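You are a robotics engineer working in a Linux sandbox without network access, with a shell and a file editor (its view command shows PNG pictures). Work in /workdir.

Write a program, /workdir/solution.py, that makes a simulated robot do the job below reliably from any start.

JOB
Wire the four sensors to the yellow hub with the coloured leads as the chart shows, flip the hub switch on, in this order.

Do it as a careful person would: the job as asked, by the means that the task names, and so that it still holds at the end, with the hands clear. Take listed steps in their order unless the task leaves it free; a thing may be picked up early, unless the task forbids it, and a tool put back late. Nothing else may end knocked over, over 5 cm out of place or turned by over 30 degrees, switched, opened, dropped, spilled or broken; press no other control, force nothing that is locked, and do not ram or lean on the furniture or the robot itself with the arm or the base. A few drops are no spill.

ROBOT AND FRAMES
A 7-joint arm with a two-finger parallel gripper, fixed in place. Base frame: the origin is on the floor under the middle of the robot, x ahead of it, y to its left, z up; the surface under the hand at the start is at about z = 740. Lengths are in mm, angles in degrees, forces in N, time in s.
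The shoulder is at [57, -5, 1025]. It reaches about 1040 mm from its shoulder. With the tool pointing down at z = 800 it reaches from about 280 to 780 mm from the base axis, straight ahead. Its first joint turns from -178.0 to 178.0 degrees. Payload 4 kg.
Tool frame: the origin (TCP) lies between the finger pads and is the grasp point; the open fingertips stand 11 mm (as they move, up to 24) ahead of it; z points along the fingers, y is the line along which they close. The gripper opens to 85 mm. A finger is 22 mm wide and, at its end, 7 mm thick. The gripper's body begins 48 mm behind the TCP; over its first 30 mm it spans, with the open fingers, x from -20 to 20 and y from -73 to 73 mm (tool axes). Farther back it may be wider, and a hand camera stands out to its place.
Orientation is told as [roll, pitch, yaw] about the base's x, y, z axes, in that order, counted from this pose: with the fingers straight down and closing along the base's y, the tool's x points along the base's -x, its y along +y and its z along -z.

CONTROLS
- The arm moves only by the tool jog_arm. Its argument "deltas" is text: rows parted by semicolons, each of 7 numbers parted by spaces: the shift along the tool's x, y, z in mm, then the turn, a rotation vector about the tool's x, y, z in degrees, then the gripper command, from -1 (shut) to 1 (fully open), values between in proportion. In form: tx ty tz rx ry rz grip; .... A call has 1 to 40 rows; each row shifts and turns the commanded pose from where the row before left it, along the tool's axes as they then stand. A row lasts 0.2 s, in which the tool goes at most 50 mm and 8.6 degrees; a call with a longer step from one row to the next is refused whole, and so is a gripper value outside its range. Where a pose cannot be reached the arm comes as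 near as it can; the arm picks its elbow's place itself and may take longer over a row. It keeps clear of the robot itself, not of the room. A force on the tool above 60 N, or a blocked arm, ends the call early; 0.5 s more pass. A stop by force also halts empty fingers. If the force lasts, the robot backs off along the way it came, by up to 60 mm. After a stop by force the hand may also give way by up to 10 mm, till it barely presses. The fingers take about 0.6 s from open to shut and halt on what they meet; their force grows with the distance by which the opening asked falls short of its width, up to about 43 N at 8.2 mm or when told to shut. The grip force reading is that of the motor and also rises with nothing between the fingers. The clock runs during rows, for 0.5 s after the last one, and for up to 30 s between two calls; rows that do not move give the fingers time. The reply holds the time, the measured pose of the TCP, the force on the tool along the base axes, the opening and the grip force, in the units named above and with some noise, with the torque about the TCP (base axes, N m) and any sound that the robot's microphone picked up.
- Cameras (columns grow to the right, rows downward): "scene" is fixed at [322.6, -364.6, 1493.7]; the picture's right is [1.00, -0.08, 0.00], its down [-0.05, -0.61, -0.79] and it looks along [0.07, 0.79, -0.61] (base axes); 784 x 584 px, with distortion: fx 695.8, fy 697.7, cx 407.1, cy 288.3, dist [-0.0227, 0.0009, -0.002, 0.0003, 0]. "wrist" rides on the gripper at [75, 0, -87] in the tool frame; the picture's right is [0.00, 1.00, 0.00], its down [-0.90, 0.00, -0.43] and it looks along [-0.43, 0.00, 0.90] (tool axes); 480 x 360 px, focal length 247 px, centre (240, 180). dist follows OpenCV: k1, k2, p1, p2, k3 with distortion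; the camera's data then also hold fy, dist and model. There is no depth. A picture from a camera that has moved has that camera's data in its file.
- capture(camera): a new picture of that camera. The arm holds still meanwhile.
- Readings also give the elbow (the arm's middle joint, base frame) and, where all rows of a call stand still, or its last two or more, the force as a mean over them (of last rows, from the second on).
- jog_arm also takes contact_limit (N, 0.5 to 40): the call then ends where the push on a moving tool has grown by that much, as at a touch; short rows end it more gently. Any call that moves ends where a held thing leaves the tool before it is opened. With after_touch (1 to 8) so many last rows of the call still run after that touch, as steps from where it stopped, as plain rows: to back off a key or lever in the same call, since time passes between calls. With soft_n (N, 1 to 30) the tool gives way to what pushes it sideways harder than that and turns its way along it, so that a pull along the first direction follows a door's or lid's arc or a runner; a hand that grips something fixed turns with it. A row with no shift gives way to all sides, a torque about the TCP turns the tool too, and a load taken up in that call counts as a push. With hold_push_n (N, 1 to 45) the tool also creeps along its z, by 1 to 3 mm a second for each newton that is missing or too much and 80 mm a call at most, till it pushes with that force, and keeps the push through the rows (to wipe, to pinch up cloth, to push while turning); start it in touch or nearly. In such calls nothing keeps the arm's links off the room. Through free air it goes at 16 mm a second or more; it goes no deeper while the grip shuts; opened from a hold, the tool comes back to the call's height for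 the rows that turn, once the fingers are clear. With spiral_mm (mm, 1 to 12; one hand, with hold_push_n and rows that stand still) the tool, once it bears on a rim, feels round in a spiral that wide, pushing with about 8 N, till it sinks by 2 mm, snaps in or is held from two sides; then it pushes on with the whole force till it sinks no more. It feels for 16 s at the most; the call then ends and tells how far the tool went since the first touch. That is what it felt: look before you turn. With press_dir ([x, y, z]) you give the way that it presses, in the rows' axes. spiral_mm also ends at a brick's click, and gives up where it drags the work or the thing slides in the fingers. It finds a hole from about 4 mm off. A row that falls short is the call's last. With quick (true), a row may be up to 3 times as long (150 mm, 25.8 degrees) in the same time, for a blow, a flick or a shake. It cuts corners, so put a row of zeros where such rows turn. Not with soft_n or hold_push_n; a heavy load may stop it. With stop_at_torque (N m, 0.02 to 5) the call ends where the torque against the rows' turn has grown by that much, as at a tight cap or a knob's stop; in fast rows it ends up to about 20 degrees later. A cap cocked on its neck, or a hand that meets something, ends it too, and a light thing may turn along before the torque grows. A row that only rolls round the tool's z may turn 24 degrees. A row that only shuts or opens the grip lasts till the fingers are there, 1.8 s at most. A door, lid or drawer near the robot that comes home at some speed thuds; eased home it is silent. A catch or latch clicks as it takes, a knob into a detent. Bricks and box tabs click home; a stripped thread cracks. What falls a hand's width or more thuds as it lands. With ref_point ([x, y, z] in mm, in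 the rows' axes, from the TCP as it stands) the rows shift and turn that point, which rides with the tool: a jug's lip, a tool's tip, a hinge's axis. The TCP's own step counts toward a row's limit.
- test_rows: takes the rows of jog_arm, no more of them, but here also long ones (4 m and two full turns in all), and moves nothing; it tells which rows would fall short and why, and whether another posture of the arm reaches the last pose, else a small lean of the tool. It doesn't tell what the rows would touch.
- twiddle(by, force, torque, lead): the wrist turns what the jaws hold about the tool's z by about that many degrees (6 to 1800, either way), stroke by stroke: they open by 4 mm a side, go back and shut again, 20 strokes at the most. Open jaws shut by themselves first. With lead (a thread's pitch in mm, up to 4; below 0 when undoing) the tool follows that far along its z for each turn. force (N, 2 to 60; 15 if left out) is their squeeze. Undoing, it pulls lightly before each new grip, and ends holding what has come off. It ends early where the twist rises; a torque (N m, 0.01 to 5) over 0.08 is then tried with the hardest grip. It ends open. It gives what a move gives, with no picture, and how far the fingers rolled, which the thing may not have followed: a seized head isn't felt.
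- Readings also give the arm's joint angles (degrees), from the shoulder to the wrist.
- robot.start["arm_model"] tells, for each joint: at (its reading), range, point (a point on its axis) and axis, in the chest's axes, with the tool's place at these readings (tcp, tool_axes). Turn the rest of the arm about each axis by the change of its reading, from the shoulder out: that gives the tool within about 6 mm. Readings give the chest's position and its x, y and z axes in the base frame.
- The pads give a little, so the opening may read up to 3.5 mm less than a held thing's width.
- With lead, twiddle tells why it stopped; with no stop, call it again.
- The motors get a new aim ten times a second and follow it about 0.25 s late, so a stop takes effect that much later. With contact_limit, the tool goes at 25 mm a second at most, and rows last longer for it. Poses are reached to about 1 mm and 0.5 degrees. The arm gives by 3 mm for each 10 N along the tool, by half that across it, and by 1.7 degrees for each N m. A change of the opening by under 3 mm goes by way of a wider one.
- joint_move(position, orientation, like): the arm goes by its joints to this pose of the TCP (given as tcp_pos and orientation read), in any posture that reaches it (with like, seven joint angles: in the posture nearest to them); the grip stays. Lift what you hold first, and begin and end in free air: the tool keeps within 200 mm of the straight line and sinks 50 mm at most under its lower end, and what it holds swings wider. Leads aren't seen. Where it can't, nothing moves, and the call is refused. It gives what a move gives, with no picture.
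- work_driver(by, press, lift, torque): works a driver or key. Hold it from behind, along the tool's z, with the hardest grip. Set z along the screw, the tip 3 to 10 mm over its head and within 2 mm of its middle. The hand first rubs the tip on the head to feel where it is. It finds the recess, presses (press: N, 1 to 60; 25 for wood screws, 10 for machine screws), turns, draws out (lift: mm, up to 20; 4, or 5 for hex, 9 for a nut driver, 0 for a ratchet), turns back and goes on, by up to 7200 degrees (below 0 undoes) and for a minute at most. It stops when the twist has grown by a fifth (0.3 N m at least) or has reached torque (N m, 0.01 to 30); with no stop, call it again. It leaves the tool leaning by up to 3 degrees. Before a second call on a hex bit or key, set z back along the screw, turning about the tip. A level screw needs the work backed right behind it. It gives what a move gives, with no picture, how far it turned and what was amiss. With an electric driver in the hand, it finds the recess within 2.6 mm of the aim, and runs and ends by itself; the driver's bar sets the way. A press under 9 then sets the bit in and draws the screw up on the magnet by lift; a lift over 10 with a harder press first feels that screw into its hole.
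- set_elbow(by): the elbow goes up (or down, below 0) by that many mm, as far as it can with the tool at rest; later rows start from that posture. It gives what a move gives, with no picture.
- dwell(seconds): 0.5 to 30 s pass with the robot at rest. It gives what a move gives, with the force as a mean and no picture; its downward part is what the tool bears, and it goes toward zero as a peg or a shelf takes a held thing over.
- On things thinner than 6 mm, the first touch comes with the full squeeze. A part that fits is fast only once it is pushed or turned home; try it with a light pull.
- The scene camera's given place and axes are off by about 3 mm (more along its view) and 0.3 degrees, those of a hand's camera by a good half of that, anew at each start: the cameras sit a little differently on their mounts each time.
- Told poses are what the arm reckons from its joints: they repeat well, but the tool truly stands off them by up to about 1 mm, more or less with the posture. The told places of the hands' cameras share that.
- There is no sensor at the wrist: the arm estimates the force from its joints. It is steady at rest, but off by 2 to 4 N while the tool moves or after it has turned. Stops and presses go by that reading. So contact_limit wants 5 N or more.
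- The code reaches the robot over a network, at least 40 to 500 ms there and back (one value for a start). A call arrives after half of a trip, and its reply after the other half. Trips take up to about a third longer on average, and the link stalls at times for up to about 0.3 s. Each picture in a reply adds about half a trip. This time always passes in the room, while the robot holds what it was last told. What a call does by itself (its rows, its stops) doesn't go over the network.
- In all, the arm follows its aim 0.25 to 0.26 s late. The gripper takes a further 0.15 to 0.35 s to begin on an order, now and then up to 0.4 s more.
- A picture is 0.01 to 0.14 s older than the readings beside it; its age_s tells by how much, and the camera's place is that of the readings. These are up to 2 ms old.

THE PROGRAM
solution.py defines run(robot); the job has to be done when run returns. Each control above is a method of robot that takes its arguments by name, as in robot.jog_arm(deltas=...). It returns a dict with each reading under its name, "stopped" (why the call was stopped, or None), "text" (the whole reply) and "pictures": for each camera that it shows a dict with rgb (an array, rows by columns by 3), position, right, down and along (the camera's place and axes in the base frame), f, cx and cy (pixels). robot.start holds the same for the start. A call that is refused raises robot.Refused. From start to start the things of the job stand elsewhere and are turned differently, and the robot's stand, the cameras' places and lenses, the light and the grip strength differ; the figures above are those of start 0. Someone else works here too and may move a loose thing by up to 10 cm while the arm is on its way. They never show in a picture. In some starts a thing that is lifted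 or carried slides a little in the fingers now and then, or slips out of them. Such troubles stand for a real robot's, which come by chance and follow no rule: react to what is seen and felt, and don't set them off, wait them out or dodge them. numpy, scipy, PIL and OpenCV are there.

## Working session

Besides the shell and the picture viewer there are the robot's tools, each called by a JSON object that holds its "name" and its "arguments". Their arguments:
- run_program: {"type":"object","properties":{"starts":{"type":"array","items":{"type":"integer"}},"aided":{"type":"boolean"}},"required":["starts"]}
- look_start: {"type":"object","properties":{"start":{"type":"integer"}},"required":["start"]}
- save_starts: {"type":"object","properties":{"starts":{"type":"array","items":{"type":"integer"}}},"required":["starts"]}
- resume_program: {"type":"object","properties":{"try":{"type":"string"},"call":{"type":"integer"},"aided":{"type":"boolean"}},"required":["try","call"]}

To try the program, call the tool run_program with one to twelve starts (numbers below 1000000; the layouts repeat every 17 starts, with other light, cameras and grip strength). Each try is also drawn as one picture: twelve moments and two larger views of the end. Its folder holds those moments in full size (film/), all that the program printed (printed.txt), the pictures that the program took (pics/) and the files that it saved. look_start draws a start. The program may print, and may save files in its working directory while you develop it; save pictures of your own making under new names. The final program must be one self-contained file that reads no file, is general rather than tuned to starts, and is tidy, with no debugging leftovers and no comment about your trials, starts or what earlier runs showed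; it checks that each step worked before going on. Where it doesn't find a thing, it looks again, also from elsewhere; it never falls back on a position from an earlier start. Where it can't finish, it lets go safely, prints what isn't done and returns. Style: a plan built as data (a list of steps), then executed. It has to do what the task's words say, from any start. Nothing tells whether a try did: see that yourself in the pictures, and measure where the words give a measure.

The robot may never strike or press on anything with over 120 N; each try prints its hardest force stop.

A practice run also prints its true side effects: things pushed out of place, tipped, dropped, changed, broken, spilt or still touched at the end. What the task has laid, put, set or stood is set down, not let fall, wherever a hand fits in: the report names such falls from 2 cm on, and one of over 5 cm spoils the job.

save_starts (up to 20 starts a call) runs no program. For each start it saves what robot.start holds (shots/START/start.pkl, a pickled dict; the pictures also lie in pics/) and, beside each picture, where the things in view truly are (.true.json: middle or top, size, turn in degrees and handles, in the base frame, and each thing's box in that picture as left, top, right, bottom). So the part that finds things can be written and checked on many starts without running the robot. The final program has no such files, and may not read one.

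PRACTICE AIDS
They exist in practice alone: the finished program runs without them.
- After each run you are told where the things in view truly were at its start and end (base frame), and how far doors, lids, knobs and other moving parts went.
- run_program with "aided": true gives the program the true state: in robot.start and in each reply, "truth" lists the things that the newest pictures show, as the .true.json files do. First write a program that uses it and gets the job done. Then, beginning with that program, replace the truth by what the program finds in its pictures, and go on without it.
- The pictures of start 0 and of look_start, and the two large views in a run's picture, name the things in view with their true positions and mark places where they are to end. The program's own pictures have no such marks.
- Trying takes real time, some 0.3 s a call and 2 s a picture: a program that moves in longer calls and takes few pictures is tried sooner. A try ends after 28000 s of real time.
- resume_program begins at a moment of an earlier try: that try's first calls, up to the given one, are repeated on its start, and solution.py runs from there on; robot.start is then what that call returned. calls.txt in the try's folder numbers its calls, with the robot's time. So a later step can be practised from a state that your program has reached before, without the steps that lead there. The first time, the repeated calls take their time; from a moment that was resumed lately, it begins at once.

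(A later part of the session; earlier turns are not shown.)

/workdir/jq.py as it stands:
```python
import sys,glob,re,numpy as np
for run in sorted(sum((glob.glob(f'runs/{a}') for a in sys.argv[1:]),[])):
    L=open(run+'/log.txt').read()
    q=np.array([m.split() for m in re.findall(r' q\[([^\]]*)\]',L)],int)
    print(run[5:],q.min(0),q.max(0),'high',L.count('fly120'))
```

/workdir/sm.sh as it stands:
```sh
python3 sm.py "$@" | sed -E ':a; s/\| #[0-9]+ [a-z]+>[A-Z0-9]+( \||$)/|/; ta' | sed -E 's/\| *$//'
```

{"name": "run_program", "arguments": {"starts": [262144,577001,731055,56,61,58,62,65], "aided": true}}

```text
start 262144: the program ran to its end; ended at 584 s after 408 calls; force stops 0; side effects: none; picture: runs/022_start262144/film.png
truly, at the start (base frame, mm): yellow lead middle [192.0, 512.0, 743.0]; yellow plug middle [234.0, 629.0, 747.0], turned -40.0 degrees; yellow plug middle [295.0, 605.0, 747.0], turned -35.0 degrees; black lead middle [365.0, 224.0, 743.0]; black plug middle [393.0, 352.0, 747.0], turned -24.0 degrees; black plug middle [441.0, 329.0, 747.0], turned -30.0 degrees; orange lead middle [394.0, 253.0, 745.0]; orange plug middle [513.0, 307.0, 747.0], turned -79.0 degrees; orange plug middle [525.0, 254.0, 747.0], turned -76.0 degrees; blue lead middle [206.0, 483.0, 745.0]; blue plug middle [329.0, 530.0, 747.0], turned -79.0 degrees; blue plug middle [336.0, 477.0, 747.0], turned -78.0 degrees; hub switch middle [489.0, 489.0, 831.0], turned to 0.0 degrees (shut 0.0, open 90.0)
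truly, at the end (base frame, mm): yellow lead middle [285.0, 463.0, 764.0]; yellow plug middle [292.0, 625.0, 785.0], turned -45.0 degrees; yellow plug middle [444.0, 473.0, 785.0], turned -45.0 degrees; black lead middle [418.0, 336.0, 762.0]; black plug middle [416.0, 501.0, 785.0], turned -45.0 degrees; black plug middle [586.0, 331.0, 785.0], turned -45.0 degrees; orange lead middle [485.0, 257.0, 761.0]; orange plug middle [529.0, 388.0, 785.0], turned -45.0 degrees; orange plug middle [625.0, 292.0, 785.0], turned -45.0 degrees; blue lead middle [240.0, 487.0, 754.0]; blue plug middle [331.0, 586.0, 785.0], turned 135.0 degrees; blue plug middle [346.0, 458.0, 747.0], turned 75.0 degrees; hub switch middle [489.0, 489.0, 831.0], turned to 0.0 degrees (shut 0.0, open 90.0); wiring chart middle [638.0, 625.0, 873.0], turned -48.0 degrees; valve middle [-14.0, 721.0, 752.0], turned 135.0 degrees; insulating tape middle [424.0, 891.0, 749.0], turned -45.0 degrees
truly, parts that move: hub switch turns from 0 (shut) to 90 (open) degrees: 0 at the start, 0 to 0 on the way, 0 at the end
The chart shows yellow: LOW to 3, blue: MID to 5, black: HIGH to 2, orange: TOP to 6
seat plug 7 of 8: the hand did not get where it was sent
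seat plug 7 of 8: the hand did not get where it was sent
seat plug 8 of 8: the hand did not get where it was sent
seat plug 8 of 8: the hand did not get where it was sent
seat plug 8 of 8: the hand did not get where it was sent
seat plug 8 of 8: the hand did not get where it was sent
seat plug 8 of 8: the hand did not get where it was sent
seat plug 8 of 8: the hand did not get where it was sent
seat plug 8 of 8: the hand did not get where it was sent
seat plug 8 of 8: the hand did not get where it was sent
Not done: seat plug 8 of 8; check the wiring; switch the hub on; take the hand away
The blue lead is not in 5.

start 577001: the program ran to its end; ended at 479 s after 286 calls; force stops 0; side effects: none; picture: runs/022_start577001/film.png
truly, at the start (base frame, mm): yellow lead middle [192.0, 512.0, 743.0]; yellow plug middle [234.0, 629.0, 747.0], turned -40.0 degrees; yellow plug middle [295.0, 605.0, 747.0], turned -35.0 degrees; black lead middle [365.0, 224.0, 743.0]; black plug middle [393.0, 352.0, 747.0], turned -24.0 degrees; black plug middle [441.0, 329.0, 747.0], turned -30.0 degrees; orange lead middle [394.0, 253.0, 745.0]; orange plug middle [513.0, 307.0, 747.0], turned -79.0 degrees; orange plug middle [525.0, 254.0, 747.0], turned -76.0 degrees; blue lead middle [206.0, 483.0, 745.0]; blue plug middle [329.0, 530.0, 747.0], turned -79.0 degrees; blue plug middle [336.0, 477.0, 747.0], turned -78.0 degrees; hub switch middle [489.0, 489.0, 831.0], turned to 0.0 degrees (shut 0.0, open 90.0)
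truly, at the end (base frame, mm): yellow lead middle [286.0, 464.0, 761.0]; yellow plug middle [292.0, 625.0, 785.0], turned -46.0 degrees; yellow plug middle [445.0, 473.0, 785.0], turned -45.0 degrees; black lead middle [425.0, 331.0, 762.0]; black plug middle [416.0, 501.0, 785.0], turned -45.0 degrees; black plug middle [586.0, 331.0, 785.0], turned -45.0 degrees; orange lead middle [472.0, 289.0, 758.0]; orange plug middle [529.0, 388.0, 785.0], turned -45.0 degrees; orange plug middle [625.0, 293.0, 785.0], turned -46.0 degrees; blue lead middle [353.0, 443.0, 774.0]; blue plug middle [332.0, 586.0, 785.0], turned 135.0 degrees; blue plug middle [501.0, 416.0, 786.0], turned 135.0 degrees; hub switch middle [489.0, 489.0, 831.0], turned to 67.1 degrees (shut 0.0, open 90.0); wiring chart middle [638.0, 625.0, 873.0], turned -48.0 degrees
truly, parts that move: hub switch turns from 0 (shut) to 90 (open) degrees: 0 at the start, 0 to 67.1 on the way, 67.1 at the end
The chart shows yellow: LOW to 3, blue: MID to 5, black: HIGH to 2, orange: TOP to 6
Done: the sensors are wired as the chart shows and the hub is switched on.

start 731055: the program ran to its end; ended at 509 s after 277 calls; force stops 0; side effects: none; picture: runs/022_start731055/film.png
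truly, at the start (base frame, mm): yellow lead middle [192.0, 512.0, 743.0]; yellow plug middle [234.0, 629.0, 747.0], turned -40.0 degrees; yellow plug middle [295.0, 605.0, 747.0], turned -35.0 degrees; black lead middle [365.0, 224.0, 743.0]; black plug middle [393.0, 352.0, 747.0], turned -24.0 degrees; black plug middle [441.0, 329.0, 747.0], turned -30.0 degrees; orange lead middle [394.0, 253.0, 745.0]; orange plug middle [513.0, 307.0, 747.0], turned -79.0 degrees; orange plug middle [525.0, 254.0, 747.0], turned -76.0 degrees; blue lead middle [206.0, 483.0, 745.0]; blue plug middle [329.0, 530.0, 747.0], turned -79.0 degrees; blue plug middle [336.0, 477.0, 747.0], turned -78.0 degrees; hub switch middle [489.0, 489.0, 831.0], turned to 0.0 degrees (shut 0.0, open 90.0)
truly, at the end (base frame, mm): yellow lead middle [286.0, 464.0, 762.0]; yellow plug middle [293.0, 625.0, 785.0], turned -45.0 degrees; yellow plug middle [445.0, 473.0, 785.0], turned -45.0 degrees; black lead middle [423.0, 332.0, 763.0]; black plug middle [416.0, 501.0, 785.0], turned -44.0 degrees; black plug middle [586.0, 331.0, 785.0], turned -45.0 degrees; orange lead middle [489.0, 252.0, 761.0]; orange plug middle [529.0, 388.0, 786.0], turned -44.0 degrees; orange plug middle [625.0, 293.0, 785.0], turned -45.0 degrees; blue lead middle [336.0, 419.0, 761.0]; blue plug middle [331.0, 586.0, 785.0], turned -45.0 degrees; blue plug middle [501.0, 416.0, 785.0], turned -45.0 degrees; hub switch middle [489.0, 489.0, 831.0], turned to 67.0 degrees (shut 0.0, open 90.0); wiring chart middle [638.0, 625.0, 873.0], turned -48.0 degrees
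truly, parts that move: hub switch turns from 0 (shut) to 90 (open) degrees: 0 at the start, 0 to 67 on the way, 67 at the end
The chart shows yellow: LOW to 3, blue: MID to 5, black: HIGH to 2, orange: TOP to 6
Done: the sensors are wired as the chart shows and the hub is switched on.

start 56: the program ran to its end; ended at 448 s after 278 calls; force stops 0; side effects: none; picture: runs/022_start56/film.png
truly, at the start (base frame, mm): yellow lead middle [301.0, 48.0, 744.0]; yellow plug middle [400.0, 133.0, 747.0], turned -61.0 degrees; yellow plug middle [426.0, 86.0, 747.0], turned -62.0 degrees; black lead middle [342.0, -169.0, 743.0]; black plug middle [467.0, -132.0, 747.0], turned -86.0 degrees; black plug middle [471.0, -186.0, 747.0], turned -86.0 degrees; orange lead middle [415.0, -298.0, 743.0]; orange plug middle [541.0, -263.0, 747.0], turned -86.0 degrees; orange plug middle [544.0, -316.0, 747.0], turned -86.0 degrees; blue lead middle [391.0, 20.0, 743.0]; blue plug middle [519.0, 45.0, 747.0], turned -91.0 degrees; blue plug middle [518.0, -9.0, 747.0], turned -91.0 degrees; hub switch middle [592.0, -50.0, 831.0], turned to 0.0 degrees (shut 0.0, open 90.0)
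truly, at the end (base frame, mm): yellow lead middle [430.0, 80.0, 762.0]; yellow plug middle [549.0, 185.0, 785.0], turned -90.0 degrees; yellow plug middle [549.0, -30.0, 785.0], turned -91.0 degrees; black lead middle [433.0, -107.0, 763.0]; black plug middle [549.0, 10.0, 785.0], turned -90.0 degrees; black plug middle [549.0, -230.0, 785.0], turned -90.0 degrees; orange lead middle [424.0, -214.0, 762.0]; orange plug middle [549.0, -150.0, 785.0], turned -90.0 degrees; orange plug middle [549.0, -285.0, 785.0], turned -90.0 degrees; blue lead middle [434.0, 8.0, 762.0]; blue plug middle [549.0, 130.0, 785.0], turned -90.0 degrees; blue plug middle [549.0, -110.0, 785.0], turned -90.0 degrees; hub switch middle [592.0, -50.0, 831.0], turned to 90.0 degrees (shut 0.0, open 90.0); wiring chart middle [800.0, -109.0, 873.0], turned -93.0 degrees
truly, parts that move: hub switch turns from 0 (shut) to 90 (open) degrees: 0 at the start, 0 to 90 on the way, 90 at the end
The chart shows yellow: LOW to 3, blue: MID to 5, black: HIGH to 2, orange: TOP to 6
Done: the sensors are wired as the chart shows and the hub is switched on.

start 61: the program ran to its end; ended at 470 s after 281 calls; force stops 0; side effects: none; picture: runs/022_start61/film.png
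truly, at the start (base frame, mm): yellow lead middle [350.0, 170.0, 744.0]; yellow plug middle [481.0, 208.0, 747.0], turned -82.0 degrees; yellow plug middle [472.0, 161.0, 747.0], turned -85.0 degrees; black lead middle [363.0, -109.0, 743.0]; black plug middle [482.0, -55.0, 747.0], turned -77.0 degrees; black plug middle [493.0, -108.0, 747.0], turned -77.0 degrees; orange lead middle [371.0, -224.0, 743.0]; orange plug middle [498.0, -193.0, 747.0], turned -88.0 degrees; orange plug middle [500.0, -247.0, 747.0], turned -88.0 degrees; blue lead middle [391.0, 79.0, 743.0]; blue plug middle [517.0, 41.0, 747.0], turned -117.0 degrees; blue plug middle [491.0, -6.0, 747.0], turned -119.0 degrees; hub switch middle [592.0, 0.0, 831.0], turned to 0.0 degrees (shut 0.0, open 90.0)
truly, at the end (base frame, mm): yellow lead middle [431.0, 121.0, 762.0]; yellow plug middle [549.0, 235.0, 785.0], turned -90.0 degrees; yellow plug middle [549.0, 20.0, 785.0], turned -90.0 degrees; black lead middle [434.0, -52.0, 759.0]; black plug middle [549.0, 60.0, 785.0], turned -90.0 degrees; black plug middle [549.0, -180.0, 785.0], turned -91.0 degrees; orange lead middle [424.0, -164.0, 762.0]; orange plug middle [549.0, -100.0, 785.0], turned -90.0 degrees; orange plug middle [549.0, -235.0, 785.0], turned -90.0 degrees; blue lead middle [433.0, 62.0, 763.0]; blue plug middle [549.0, 180.0, 785.0], turned -90.0 degrees; blue plug middle [549.0, -60.0, 785.0], turned -91.0 degrees; hub switch middle [592.0, 0.0, 831.0], turned to 90.0 degrees (shut 0.0, open 90.0); wiring chart middle [792.0, 16.0, 873.0], turned -87.0 degrees
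truly, parts that move: hub switch turns from 0 (shut) to 90 (open) degrees: 0 at the start, 0 to 90 on the way, 90 at the end
The chart shows yellow: LOW to 3, blue: MID to 5, black: HIGH to 2, orange: TOP to 6
Done: the sensors are wired as the chart shows and the hub is switched on.

start 58: the program ran to its end; ended at 512 s after 330 calls; force stops 0; side effects: none; picture: runs/022_start58/film.png
truly, at the start (base frame, mm): yellow lead middle [232.0, 426.0, 743.0]; yellow plug middle [292.0, 543.0, 747.0], turned -39.0 degrees; yellow plug middle [334.0, 509.0, 747.0], turned -39.0 degrees; black lead middle [392.0, 243.0, 744.0]; black plug middle [476.0, 336.0, 747.0], turned -50.0 degrees; black plug middle [514.0, 300.0, 747.0], turned -54.0 degrees; orange lead middle [370.0, 104.0, 743.0]; orange plug middle [473.0, 181.0, 747.0], turned -61.0 degrees; orange plug middle [498.0, 137.0, 747.0], turned -67.0 degrees; blue lead middle [273.0, 233.0, 743.0]; blue plug middle [316.0, 356.0, 747.0], turned -31.0 degrees; blue plug middle [362.0, 328.0, 747.0], turned -32.0 degrees; hub switch middle [489.0, 419.0, 831.0], turned to 0.0 degrees (shut 0.0, open 90.0)
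truly, at the end (base frame, mm): yellow lead middle [285.0, 394.0, 762.0]; yellow plug middle [293.0, 554.0, 785.0], turned -45.0 degrees; yellow plug middle [444.0, 402.0, 785.0], turned -45.0 degrees; black lead middle [417.0, 266.0, 763.0]; black plug middle [416.0, 430.0, 785.0], turned -45.0 degrees; black plug middle [586.0, 261.0, 785.0], turned -45.0 degrees; orange lead middle [493.0, 178.0, 760.0]; orange plug middle [529.0, 317.0, 785.0], turned -45.0 degrees; orange plug middle [625.0, 222.0, 785.0], turned -45.0 degrees; blue lead middle [333.0, 350.0, 761.0]; blue plug middle [331.0, 515.0, 785.0], turned -45.0 degrees; blue plug middle [501.0, 346.0, 785.0], turned -46.0 degrees; hub switch middle [489.0, 419.0, 831.0], turned to 90.0 degrees (shut 0.0, open 90.0); wiring chart middle [604.0, 607.0, 873.0], turned -46.0 degrees
truly, parts that move: hub switch turns from 0 (shut) to 90 (open) degrees: 0 at the start, 0 to 90 on the way, 90 at the end
The chart shows yellow: LOW to 3, blue: MID to 5, black: HIGH to 2, orange: TOP to 6
Done: the sensors are wired as the chart shows and the hub is switched on.

start 62: the program ran to its end; ended at 494 s after 327 calls; force stops 0; side effects: none; picture: runs/022_start62/film.png
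truly, at the start (base frame, mm): yellow lead middle [243.0, 539.0, 743.0]; yellow plug middle [332.0, 636.0, 747.0], turned -54.0 degrees; yellow plug middle [363.0, 592.0, 747.0], turned -54.0 degrees; black lead middle [432.0, 269.0, 743.0]; black plug middle [491.0, 386.0, 747.0], turned -39.0 degrees; black plug middle [533.0, 352.0, 747.0], turned -39.0 degrees; orange lead middle [622.0, 207.0, 743.0]; orange plug middle [643.0, 336.0, 747.0], turned -21.0 degrees; orange plug middle [694.0, 317.0, 747.0], turned -21.0 degrees; blue lead middle [350.0, 374.0, 743.0]; blue plug middle [409.0, 491.0, 747.0], turned -39.0 degrees; blue plug middle [451.0, 457.0, 747.0], turned -39.0 degrees; hub switch middle [525.0, 525.0, 831.0], turned to 0.0 degrees (shut 0.0, open 90.0)
truly, at the end (base frame, mm): yellow lead middle [318.0, 502.0, 761.0]; yellow plug middle [328.0, 660.0, 785.0], turned -45.0 degrees; yellow plug middle [480.0, 508.0, 785.0], turned -45.0 degrees; black lead middle [453.0, 372.0, 763.0]; black plug middle [452.0, 536.0, 785.0], turned -45.0 degrees; black plug middle [621.0, 367.0, 785.0], turned -45.0 degrees; orange lead middle [522.0, 290.0, 762.0]; orange plug middle [565.0, 423.0, 785.0], turned -45.0 degrees; orange plug middle [660.0, 328.0, 785.0], turned -45.0 degrees; blue lead middle [371.0, 454.0, 761.0]; blue plug middle [367.0, 621.0, 785.0], turned -45.0 degrees; blue plug middle [536.0, 452.0, 785.0], turned -45.0 degrees; hub switch middle [525.0, 525.0, 831.0], turned to 89.8 degrees (shut 0.0, open 90.0); wiring chart middle [673.0, 656.0, 873.0], turned -45.0 degrees
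truly, parts that move: hub switch turns from 0 (shut) to 90 (open) degrees: 0 at the start, 0 to 89.8 on the way, 89.8 at the end
The chart shows yellow: LOW to 3, blue: MID to 5, black: HIGH to 2, orange: TOP to 6
Done: the sensors are wired as the chart shows and the hub is switched on.

start 65: the program ran to its end; ended at 560 s after 299 calls; force stops 0; side effects: none; picture: runs/022_start65/film.png
truly, at the start (base frame, mm): yellow lead middle [158.0, 466.0, 743.0]; yellow plug middle [261.0, 546.0, 747.0], turned -64.0 degrees; yellow plug middle [285.0, 497.0, 747.0], turned -64.0 degrees; black lead middle [313.0, 282.0, 743.0]; black plug middle [408.0, 372.0, 747.0], turned -58.0 degrees; black plug middle [436.0, 326.0, 747.0], turned -58.0 degrees; orange lead middle [397.0, 151.0, 743.0]; orange plug middle [450.0, 271.0, 747.0], turned -36.0 degrees; orange plug middle [494.0, 239.0, 747.0], turned -36.0 degrees; blue lead middle [356.0, 344.0, 748.0]; blue plug middle [371.0, 473.0, 747.0], turned -17.0 degrees; blue plug middle [422.0, 457.0, 747.0], turned -17.0 degrees; hub switch middle [489.0, 489.0, 831.0], turned to 0.0 degrees (shut 0.0, open 90.0)
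truly, at the end (base frame, mm): yellow lead middle [285.0, 465.0, 760.0]; yellow plug middle [293.0, 625.0, 785.0], turned -45.0 degrees; yellow plug middle [445.0, 473.0, 785.0], turned -45.0 degrees; black lead middle [420.0, 335.0, 761.0]; black plug middle [416.0, 501.0, 785.0], turned -45.0 degrees; black plug middle [586.0, 331.0, 785.0], turned -45.0 degrees; orange lead middle [488.0, 253.0, 760.0]; orange plug middle [530.0, 388.0, 785.0], turned -44.0 degrees; orange plug middle [625.0, 293.0, 785.0], turned -45.0 degrees; blue lead middle [358.0, 412.0, 773.0]; blue plug middle [332.0, 585.0, 785.0], turned -43.0 degrees; blue plug middle [500.0, 415.0, 785.0], turned -45.0 degrees; hub switch middle [489.0, 489.0, 831.0], turned to 90.0 degrees (shut 0.0, open 90.0); wiring chart middle [656.0, 618.0, 873.0], turned -48.0 degrees
truly, parts that move: hub switch turns from 0 (shut) to 90 (open) degrees: 0 at the start, 0 to 90 on the way, 90 at the end
The chart shows yellow: LOW to 3, blue: MID to 5, black: HIGH to 2, orange: TOP to 6
Done: the sensors are wired as the chart shows and the hub is switched on.
```

```bash
cd /workdir; ./sm.sh '022*'; python3 jq.py '022*'
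```

```text
022_start56 
022_start58 | #48 blu>P park | #240 bla>P b-27,c3.7 park 
    slides #276[-0.  -0.2 -0.2]t92
022_start61 
022_start62 | #186 ora>P park | #266 ora>TOP b-27,c3.7 park 
022_start65 | #183 ora>6 in[-0.5  0.3 -2. ] | #238 bla>HIGH b-27,c4.3 park fly150 
    slides #275[ 0.2  0.5 -0.2]t92
022_start262144 | #188 bla>HIGH b-17,c3.4 park | #237 blu>5 !!the hand did not get where it was sent | #253 blu>5 b-12,c1.9 !!the hand did not get where it was sent | #269 yel>LOW b-4,c3.2 | #298 blu>5 !!the hand did not get where it was sent | #313 blu>5 b-12,c1.9 !!the hand did not get where it was sent | #327 blu>5 b-4,c4.1 !!the hand did not get where it was sent | #341 blu>5 b3,c5.7 !!the hand did not get where it was sent | #355 blu>5 b11,c6.9 !!the hand did not get where it was sent | #370 blu>5 b-12,c7.9 !!the hand did not get where it was sent | #385 blu>5 b-19,c9.0 !!the hand did not get where it was sent | #400 blu>5 b-29,c10.2 !!the hand did not get where it was sent
022_start577001 | #217 yel>LOW b-9,c1.9 
022_start731055 | #237 ora>6 b-9,c2.1
    slides #91[-1.7  0.4 -0.4]t90 #145[-1.4 -0.  -2.5]t90 #252[-1.9  0.9 -0.2]t90
022_start262144 [  -1   40  -59   54 -152  -76 -160] [116  83  94 115 -45  86  -5] high 2
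022_start56 [ -73   27  -62   82 -157  -66  -89] [   1   58  -21  126 -105  -18   19] high 1
022_start577001 [   0   45  -62   53 -150  -75 -175] [ 73  78  96 105 -33 102  -6] high 3
022_start58 [ -16   32  -62   66 -145  -77  -95] [  52   63   21  122 -105   13   16] high 1
022_start61 [ -63   29  -60   83 -148  -61 -175] [ 67  73  94 123 -39  95  -3] high 2
022_start62 [  -2   45  -61   24 -146  -89  -66] [  61   76  -18  102 -115  -14   30] high 2
022_start65 [  -1   36  -62   47 -143  -92 -126] [ 55  72 -17 114 -90 -24  17] high 4
022_start731055 [  -2   43  -59   52 -151  -76 -175] [ 72  80  99 103 -32 104  -5] high 3
```

```bash
cd /workdir && ls && wc -l src/*.py && cat build.sh && cat src/a_head.py
```

```text
base.py
build.sh
chk.py
geo.py
jq.py
layouts.pkl
lib.py
mkres.py
mont.py
pics
rec.py
res.py
runs
rv.py
shots
sm.py
sm.sh
solution.py
src
src_v1
src_v2
src_v3
src_v4
src_v5
start0
t1.py
t10.py
t11.py
t12.py
t13.py
t2.py
t3.py
t4.py
t5.py
t6.py
t7.py
t8.py
t9.py
v
vw.py
x_guard.py
x_high.py
  160 src/a_head.py
   94 src/b_rig.py
   47 src/c_chart.py
  266 src/d_leads.py
  185 src/d_plan.py
   93 src/e_arm.py
  364 src/f_job.py
   83 src/z_debug.py
   22 src/zz_faults.py
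 1314 total
#!/bin/bash
cd /workdir; cat src/a_head.py src/b_rig.py src/c_chart.py src/d_leads.py src/d_plan.py src/e_arm.py src/f_job.py > lib.py
if [ "$1" = clean ]; then cp lib.py solution.py; else cat lib.py src/z_debug.py > solution.py; fi
python3 -c "import lib"
"""Wire four sensors to the yellow hub as the chart shows, then switch the hub on.

Lengths are in mm, angles in degrees. Most of the work is done in the rig's frame: its origin
is on the table under the hub switch, x points into the sockets, y to the left and z up.
"""
import functools
from dataclasses import dataclass, field, replace
from typing import Callable

import cv2
import numpy as np
from scipy import ndimage
from scipy.optimize import least_squares, minimize
from scipy.spatial import cKDTree
from scipy.spatial.transform import Rotation

X, Y, Z = np.eye(3)

# The rig. Boxes are given by two opposite corners.
TABLE_Z = 740.0
FACE_X, SOCKET_Z = -27.0, 46.0
SENSORS = {"LOW": 235.0, "MID": 180.0, "HIGH": -180.0, "TOP": -235.0}
PORTS = {str(n): 140.0 - 40.0 * n for n in range(1, 7)}
SOCKETS = {**SENSORS, **PORTS}
RING_RADIUS, HOLE_RADIUS = 9.0, 3.3
HUB_TOP, KNOB_TOP = 80.0, 102.0
KNOB_WIDTH, KNOB_OFF, KNOB_ON = 12.0, 45.0, -45.0
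LAMP = (10.0, -75.0, 82.0)
RIG_BOXES = [((FACE_X, -124, 0), (31, 124, HUB_TOP)), ((-20, -20, HUB_TOP), (20, 20, KNOB_TOP)),
             ((18, -290, 0), (70, 290, 60))]
RIG_BOXES += [((FACE_X, y - 15, 27), (20, y + 15, 76)) for y in SENSORS.values()]

# The leads. Places along a plug count from its middle toward its pin.
COLOURS = ("yellow", "blue", "black", "orange")
PLUG_RADIUS, PLUG_HALF, COLLAR_AT, PIN_LENGTH = 7.0, 26.0, 7.0, 10.0
CABLE_RADIUS = 2.0
SEATED_X = FACE_X + PIN_LENGTH - PLUG_HALF

# The hand.
FULL_OPENING = 85.0
TOOL_DOWN = np.diag([-1.0, 1.0, -1.0])


class Trouble(Exception):
    """A step did not work."""


# ---------------------------------------------------------------- geometry

def vec(*values):
    return np.array(values, float)


def wrap(angle):
    return (angle + 180.0) % 360.0 - 180.0


def heading(yaw, pitch=0.0):
    """Axes whose x points toward `yaw`, raised by `pitch`."""
    cy, sy, cp, sp = (f(np.radians(a)) for a in (yaw, pitch) for f in (np.cos, np.sin))
    return np.array([[cy * cp, -sy, -cy * sp], [sy * cp, cy, -sy * sp], [sp, 0.0, cp]])


def tool_axes(yaw=0.0, lean=0.0):
    """Fingers down and the camera looking toward `yaw`; `lean` tips the wrist back."""
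    return heading(yaw, lean) @ TOOL_DOWN


def grid(xs, ys, zs):
    return np.stack(np.meshgrid(xs, ys, zs, indexing="ij"), -1).reshape(-1, 3).astype(float)


def corners(box):
    return grid(*zip(*box))


@dataclass
class Pose:
    at: np.ndarray
    axes: np.ndarray

    def outward(self, points):
        return np.asarray(points) @ self.axes.T + self.at

    def inward(self, points):
        return (np.asarray(points) - self.at) @ self.axes

    def inverse(self):
        return Pose(-self.at @ self.axes, self.axes.T)

    def shifted(self, by):
        return Pose(self.at + by, self.axes)

    def __matmul__(self, other):
        return Pose(self.outward(other.at), self.axes @ other.axes)


BASE = Pose(np.zeros(3), np.eye(3))


def hand_at(x, y, z, yaw=0.0, lean=0.0):
    return Pose(vec(x, y, z), tool_axes(yaw, lean))


def socket_place(name):
    return vec(FACE_X, SOCKETS[name], SOCKET_Z)


class View:
    """A picture with its camera, placed in a given frame and corrected for its mount."""

    def __init__(self, picture, frame=BASE, mount=BASE):
        told = Pose(np.array(picture["position"], float),
                    np.column_stack([picture[key] for key in ("right", "down", "along")]))
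        self.camera = frame.inverse() @ told @ mount
        self.rgb = picture["rgb"]
        self.focal = vec(picture["f"], picture.get("fy", picture["f"]))
        self.centre = vec(picture["cx"], picture["cy"]) - 0.5
        self.radial = np.asarray(picture.get("dist", (0.0, 0.0)))[:2]

    def project(self, points):
        local = self.camera.inward(points)
        flat = local[..., :2] / np.maximum(local[..., 2:], 1.0)
        if self.radial.any():
            flat = flat * self._swell(flat)
        return flat * self.focal + self.centre

    def _swell(self, flat):
        r2 = np.minimum((flat ** 2).sum(-1, keepdims=True), 2.0)
        return 1.0 + self.radial[0] * r2 + self.radial[1] * r2 ** 2

    def rays(self, pixels):
        flat = (np.asarray(pixels, float) - self.centre) / self.focal
        flat = flat / self._swell(flat)
        return np.concatenate([flat, np.ones_like(flat[..., :1])], -1) @ self.camera.axes.T

    def at_height(self, pixels, z):
        rays = self.rays(pixels)
        return self.camera.at + rays * ((z - self.camera.at[2]) / rays[..., 2])[..., None]

    def sample(self, image, points):
        """The values of `image` where a list or table of points appears; zero outside it."""
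        pixels = self.project(points).astype(np.float32)
        table = pixels if pixels.ndim == 3 else pixels[None]
        values = cv2.remap(image, table, None, cv2.INTER_LINEAR)
        return values if pixels.ndim == 3 else values[0]


def ramp(values, low, high):
    return np.clip((values - low) / (high - low), 0.0, 1.0).astype(np.float32)


def polish(score, start, steps):
    """Climbs `score` from `start`; gives the best arguments and their score."""
    simplex = np.vstack([start, start + np.diag(steps)])
    best = minimize(lambda v: -score(v), start, method="Nelder-Mead",
                    options={"initial_simplex": simplex, "xatol": 0.05, "fatol": 1e-4, "maxfev": 300})
    return best.x, -best.fun
```

```bash
cd /workdir && cat src/e_arm.py src/d_plan.py
```

```text
# ---------------------------------------------------------------- the arm

class Arm:
    """Moves the hand through poses given in `frame`, and keeps track of the commanded pose."""

    def __init__(self, robot):
        self.robot = robot
        self.reply = robot.start
        self.frame = self.mount = BASE
        self.aim = self._measured()
        self.opening = min(robot.start["width"], FULL_OPENING)
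        self.sounds = ""

    def _measured(self):
        turn = Rotation.from_euler("xyz", self.reply["orientation"], degrees=True)
        return Pose(vec(*self.reply["tcp_pos"]), turn.as_matrix() @ TOOL_DOWN)

    @property
    def pose(self):
        return self.frame.inverse() @ self._measured()

    @property
    def target(self):
        return self.frame.inverse() @ self.aim

    @property
    def width(self):
        return self.reply["width"]

    def picture(self, camera="wrist"):
        return self.robot.capture(camera=camera)["pictures"][camera]

    def view(self):
        return View(self.picture(), self.frame, self.mount)

    def jog(self, rows, **options):
        """Runs rows of shifts and turns; False if they were cut short."""
        grip = 2.0 * self.opening / FULL_OPENING - 1.0
        for first in range(0, len(rows), 40):
            text = ";".join(" ".join(f"{v:.4f}" for v in (*row, grip)) for row in rows[first:first + 40])
            self.reply = self.robot.jog_arm(deltas=text, **options)
            self.sounds += f" {self.reply.get('heard') or ''}"
            if self.reply["stopped"]:
                self.aim = self._measured()
                return False
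        return True

    def push(self, *poses, speed=200.0, **options):
        """Leads the commanded pose along straight lines, whether or not the hand can follow."""
        rows = []
        for pose in poses:
            step = self.target.inverse() @ pose
            turn = Rotation.from_matrix(step.axes).as_rotvec(degrees=True)
            count = int(max(np.linalg.norm(step.at) / (0.2 * speed), np.linalg.norm(turn) / 8.0)) + 1
            rows += [(*Rotation.from_rotvec(-turn * i / count, degrees=True).apply(step.at / count), *turn / count)
                     for i in range(count)]
            self.aim = self.frame @ pose
        return self.jog(rows + [np.zeros(6)], **options)

    def move(self, *poses, **options):
        """Goes through free air; True if the hand arrived."""
        self.push(*poses, **options)
        if not self._near(self.target, 1.2, 0.6):
            self.jog([np.zeros(6)])
            self.aim = self._measured()
        return self._near(poses[-1], 3.0, 2.0)

    def _near(self, pose, distance, angle):
        miss = pose.inverse() @ self.pose
        return np.linalg.norm(miss.at) < distance and np.degrees(Rotation.from_matrix(miss.axes).magnitude()) < angle

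    def reach(self, *poses, **options):
        if not (self.move(*poses, **options) or self._near(poses[-1], 10.0, 5.0) and self.move(poses[-1], **options)):
            raise Trouble("the hand did not get where it was sent")

    def grip(self, opening):
        self.opening = opening
        self.jog([np.zeros(6)] * 2)

    def take_posture(self, pose):
        """Goes to `pose` with the elbow out and the wrist flipped, which leaves the last joint mid-range."""
        goal = self.frame @ pose
        bearing = np.degrees(np.arctan2(goal.at[1], goal.at[0]))
        angles = Rotation.from_matrix(goal.axes @ TOOL_DOWN).as_euler("xyz", degrees=True)
        try:
            self.reply = self.robot.joint_move(position=goal.at.tolist(), orientation=angles.tolist(),
                                               like=[float(bearing) - 30, 30, -60, 90, -150, -85, -35])
        except self.robot.Refused:
            return False
        self.aim = self._measured()
        return self._near(pose, 5.0, 3.0)


# ---------------------------------------------------------------- choosing a grasp

# Ways to hold a plug: place along it, lean of the hand, height of the fingertips, price.
FIRM_HOLDS = [(-4, 0, 1.3, 0.0), (-8, 0, 1.3, 0.3), (-12, 0, 1.3, 0.9), (-5, 12, 1.1, 0.6), (-9, 12, 1.1, 1.0),
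              (-4, 0, 4.6, 1.0), (-9, 0, 4.6, 1.3), (-4, 24, 0.8, 1.5)]
# These only serve to bring a plug to a better place.
TOWING_HOLDS = [(3, 0, 1.3, 2.5), (3, 0, 4.6, 3.0), (11, 0, 1.3, 2.7), (11, 0, 4.6, 3.2), (19, 0, 1.3, 3.2),
                (19, 0, 4.6, 3.7), (-19, 0, 1.3, 3.0), (-17, 24, 0.8, 3.4), (-29, 0, 1.3, 3.2), (-27, 24, 0.8, 3.6),
                (-44, 0, 0.6, 4.0), (-44, 20, 0.5, 4.5), (-60, 0, 0.6, 5.0)]
SIDESTEP_Z = 2 * PLUG_RADIUS + 2.0


@dataclass
class Grasp:
    plug: Plug
    hand: Pose
    opening: float
    back: float
    firm: bool
    sidestep: float
    doubt: float
    cost: float

    def way_down(self):
        """With a sidestep, the hand comes down beside a hanging cable and pushes it away over the plug."""
        up, aside = -self.hand.axes[:, 2], self.sidestep * self.hand.axes[:, 1]
        over = (SIDESTEP_Z - 1.0) * up / up[2]
        return [self.hand.shifted(by) for by in (55 * up + aside, over + aside, over, 0 * up)]


def grasp_pose(plug, lean, back, aside, floor):
    """The hand round a plug, with the closed fingertips `floor` above the table."""
    if plug.reversed:
        axes = tool_axes(plug.yaw + 180, lean)
    else:
        axes = tool_axes(plug.yaw, np.clip(lean + plug.pitch, -20, 28))
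    point = plug.pose.outward(vec(back, aside, 0))
    sink = (point[2] - floor - 11 * abs(axes[2, 0])) / -axes[2, 2]
    return Pose(point - (fingertip(2 * PLUG_RADIUS) - sink) * axes[:, 2], axes)


def room_for_hand(hand, opening, solids):
    boxes = hand_boxes(opening) + [PALM_BOX, CAMERA_BOX, WRIST_BOX]
    return gap_to_boxes(hand.inward(solids), boxes).min(initial=50.0)


def cable_in_jaws(hand, opening, floor, cables):
    """How many points of cable the fingers would land on or enclose, with the sidestep that makes this least."""
    x, y, _ = hand.inward(cables).T
    height = cables[:, 2]
    weight = ramp(11 - np.abs(x), -2.0, 1.0) * (ramp(height, 4.0, 8.0) + 0.01 if floor > 2 * CABLE_RADIUS else 1.0)
    y, height, weight = (each[weight > 0] for each in (y, height, weight))
    hanging = ramp(height, SIDESTEP_Z - 1, SIDESTEP_Z + 4)
    sidesteps = np.arange(-45, 46, 3)[:, None]
    edge = opening / 2 + 8
    caught = weight * ((1 - hanging) * ramp(edge - np.abs(y), -2.0, 1.0)
                       + 0.3 * hanging * ramp(edge - np.abs(y - sidesteps), -7.0, 0.0))
    caught = caught.sum(1) + 0.25 * np.abs(sidesteps[:, 0])
    return caught.min(), sidesteps[caught.argmin(), 0]


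def plan_grasp(plug, bench, failed):
    """The best way to take a plug, or None if the rig or other plugs leave the hand no room."""
    solids = bench.solids(plug)
    solids = solids[np.linalg.norm((solids - plug.at)[:, :2], axis=1) < 130]
    cables, own = bench.cables_near(plug)
    failed_here = [other for other in failed if np.linalg.norm(other.plug.at - plug.at) < 10]
    grasps = []
    for hold in FIRM_HOLDS + TOWING_HOLDS:
        back, lean, floor, price = hold
        floor = max(floor, plug.pose.outward(max(back, -PLUG_HALF) * X)[2] - PLUG_RADIUS + 0.5)
        bend = own[np.abs(own[:, 0] - back) < 6, 1]
        aside = np.median(bend) if back < -35 and len(bend) else 0.0
        for opening, shift, extra in ((28, 0, 0.0), (21, 0, 0.3), (21, -2, 0.6), (21, 2, 0.6)):
            hand = grasp_pose(plug, lean, back, aside + shift, floor)
            caught, sidestep = cable_in_jaws(hand, opening, floor, cables)
            doubt = sum(3.0 if np.linalg.norm(hand.at - other.hand.at) < 6 else 1.0 for other in failed_here)
            cost = price + extra + 0.5 * caught * bench.cable_per_point + doubt
            firm = hold in FIRM_HOLDS and not plug.reversed and abs(plug.pitch) < 20
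            grasps.append(Grasp(plug, hand, opening, back, firm, sidestep, doubt, cost))
    best = None
    for grasp in sorted(grasps, key=lambda each: each.cost):
        if best and grasp.cost >= best.cost:
            break
        room = min(room_for_hand(hand, grasp.opening, solids) for hand in grasp.way_down()[1::2])
        grasp.cost += 0.3 * max(5 - room, 0)
        if room > 1.5 and not (best and best.cost < grasp.cost):
            best = grasp
    return best


# ---------------------------------------------------------------- choosing the order

PARKING_PRICE = 2.5


def hindrance(place, socket, other_end):
    """What it adds to the cost of taking a plug at `place` that a lead hangs from `socket` to `other_end`."""
    out = max(SEATED_X - PLUG_HALF - place[0], 0.0)
    aside = abs(place[1] - SOCKETS[socket] - (SOCKETS[other_end] - SOCKETS[socket]) * 0.12 * (out / 90) ** 1.8)
    under_cable = np.interp(aside, (16, 26 + 0.2 * out), (1, 0))
    under_plug = np.interp(aside, (50, 62), (1, 0))
    return (under_cable * np.interp(place[0], (-175, -140, -95, -80, -60), (5.0, 1.0, 0.8, 1.5, 4.0))
            + under_plug * np.interp(place[0], (-90, -75, -55), (0.0, 0.8, 4.0)))


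def hindrance_of_leads(place, hanging):
    """The hindrance of all leads that hang from the sockets in `hanging`, {socket: colour}."""
    other_ends = {a: b for a in hanging for b in hanging if a != b and hanging[a] == hanging[b]}
    return sum(hindrance(place, socket, other_ends.get(socket, socket)) for socket in hanging)


def entanglement(place, socket, hanging):
    """The cost of taking a plug from `place` to `socket` out of the loops that hanging leads lay over its cable."""
    cost = 0.0
    for colour in COLOURS:
        ends = sorted(SOCKETS[each] for each in hanging if hanging[each] == colour)
        if len(ends) == 2 and ends[0] - 10 < place[1] < ends[1] + 10:
            cost += np.interp(max(ends[0] - SOCKETS[socket], SOCKETS[socket] - ends[1]), (0, 40, 120), (0.0, 1.0, 4.0))
    return cost


def assign_sockets(plugs, open_sockets):
    """{socket: plug}, such that the two ends of a lead need not cross."""
    assigned = {}
    for colour in COLOURS:
        ends = sorted((plug for plug in plugs if plug.colour == colour), key=lambda plug: plug.at[1])
        sockets = sorted((socket for socket in open_sockets if open_sockets[socket] == colour), key=SOCKETS.get)
        if len(ends) == 1:
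            sockets.sort(key=lambda socket: abs(SOCKETS[socket] - ends[0].at[1]))
        assigned.update(zip(sockets, ends))
    return assigned


def choose_move(bench, wiring, seated, failed):
    """The next grasp and its socket, and the same for the plugs that should first be laid out of that lead's way.

    Of all orders it takes the one in which seated leads least hinder the taking of the remaining plugs.
    """
    plugs = assign_sockets(bench.plugs, {socket: wiring[socket] for socket in wiring if socket not in seated})

    def hanging(done):
        return {socket: wiring[socket] for socket in (*seated, *done)}

    def burden(socket, done):
        return hindrance_of_leads(plugs[socket].at, hanging(done))

    def drag(socket, done):
        place, first_end = plugs[socket].at, wiring[socket] not in hanging(done).values()
        return first_end * abs(place[1] - SOCKETS[socket]) / 300 + entanglement(place, socket, hanging(done))

    @functools.lru_cache(maxsize=None)
    def cost_of_rest(done):
        return min((min(burden(socket, done), burden(socket, ()) + PARKING_PRICE) + drag(socket, done)
                    + cost_of_rest(done | {socket}) for socket in plugs if socket not in done), default=0.0)

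    grasps = {socket: plan_grasp(plug, bench, failed) for socket, plug in plugs.items()}
    costs = {socket: grasp.cost + drag(socket, ()) + cost_of_rest(frozenset([socket]))
             for socket, grasp in grasps.items() if grasp}
    if not costs:
        return None
    first = min(costs, key=costs.get)
    return grasps[first], first, [(grasps[socket], socket) for socket in costs if socket != first
                                  and burden(socket, [first]) > burden(socket, ()) + PARKING_PRICE]


def parking_place(plug, socket, bench, wiring):
    """A free place to lay `plug` on its way to `socket`, clear of the leads that hang or will hang from the rig."""
    others = np.vstack([bench.leads[colour] for colour in COLOURS if colour != plug.colour] + [bench.solids(plug)])
    clutter = cKDTree(others[others[:, 2] < SIDESTEP_Z + 6, :2])
    leads = {each: colour for each, colour in wiring.items() if colour != plug.colour or each in bench.seated}
    way = sorted((plug.at[1], SOCKETS[socket]))
    axes = heading(np.sign(plug.yaw) * np.interp(abs(plug.yaw), (0, 20, 110, 130), (0, 20, 45, 70)))
    span = grid((-30, -15, 0, 15), [0], [0]) @ axes.T

    def cost(place):
        room = clutter.query((place + span)[:, :2], 6)[0][:, -1].min()
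        distance = np.linalg.norm(place - plug.at)
        detour = abs(place[1] - np.clip(place[1], *way))
        return (0.25 * max(28 - room, 0) + hindrance_of_leads(place, leads)
                + distance / 80 + detour / 50 + 0.1 * max(30 - distance, 0))

    return Pose(min(grid((-100, -115, -130, -150), np.arange(-240, 241, 10), [PLUG_RADIUS]), key=cost), axes)
```

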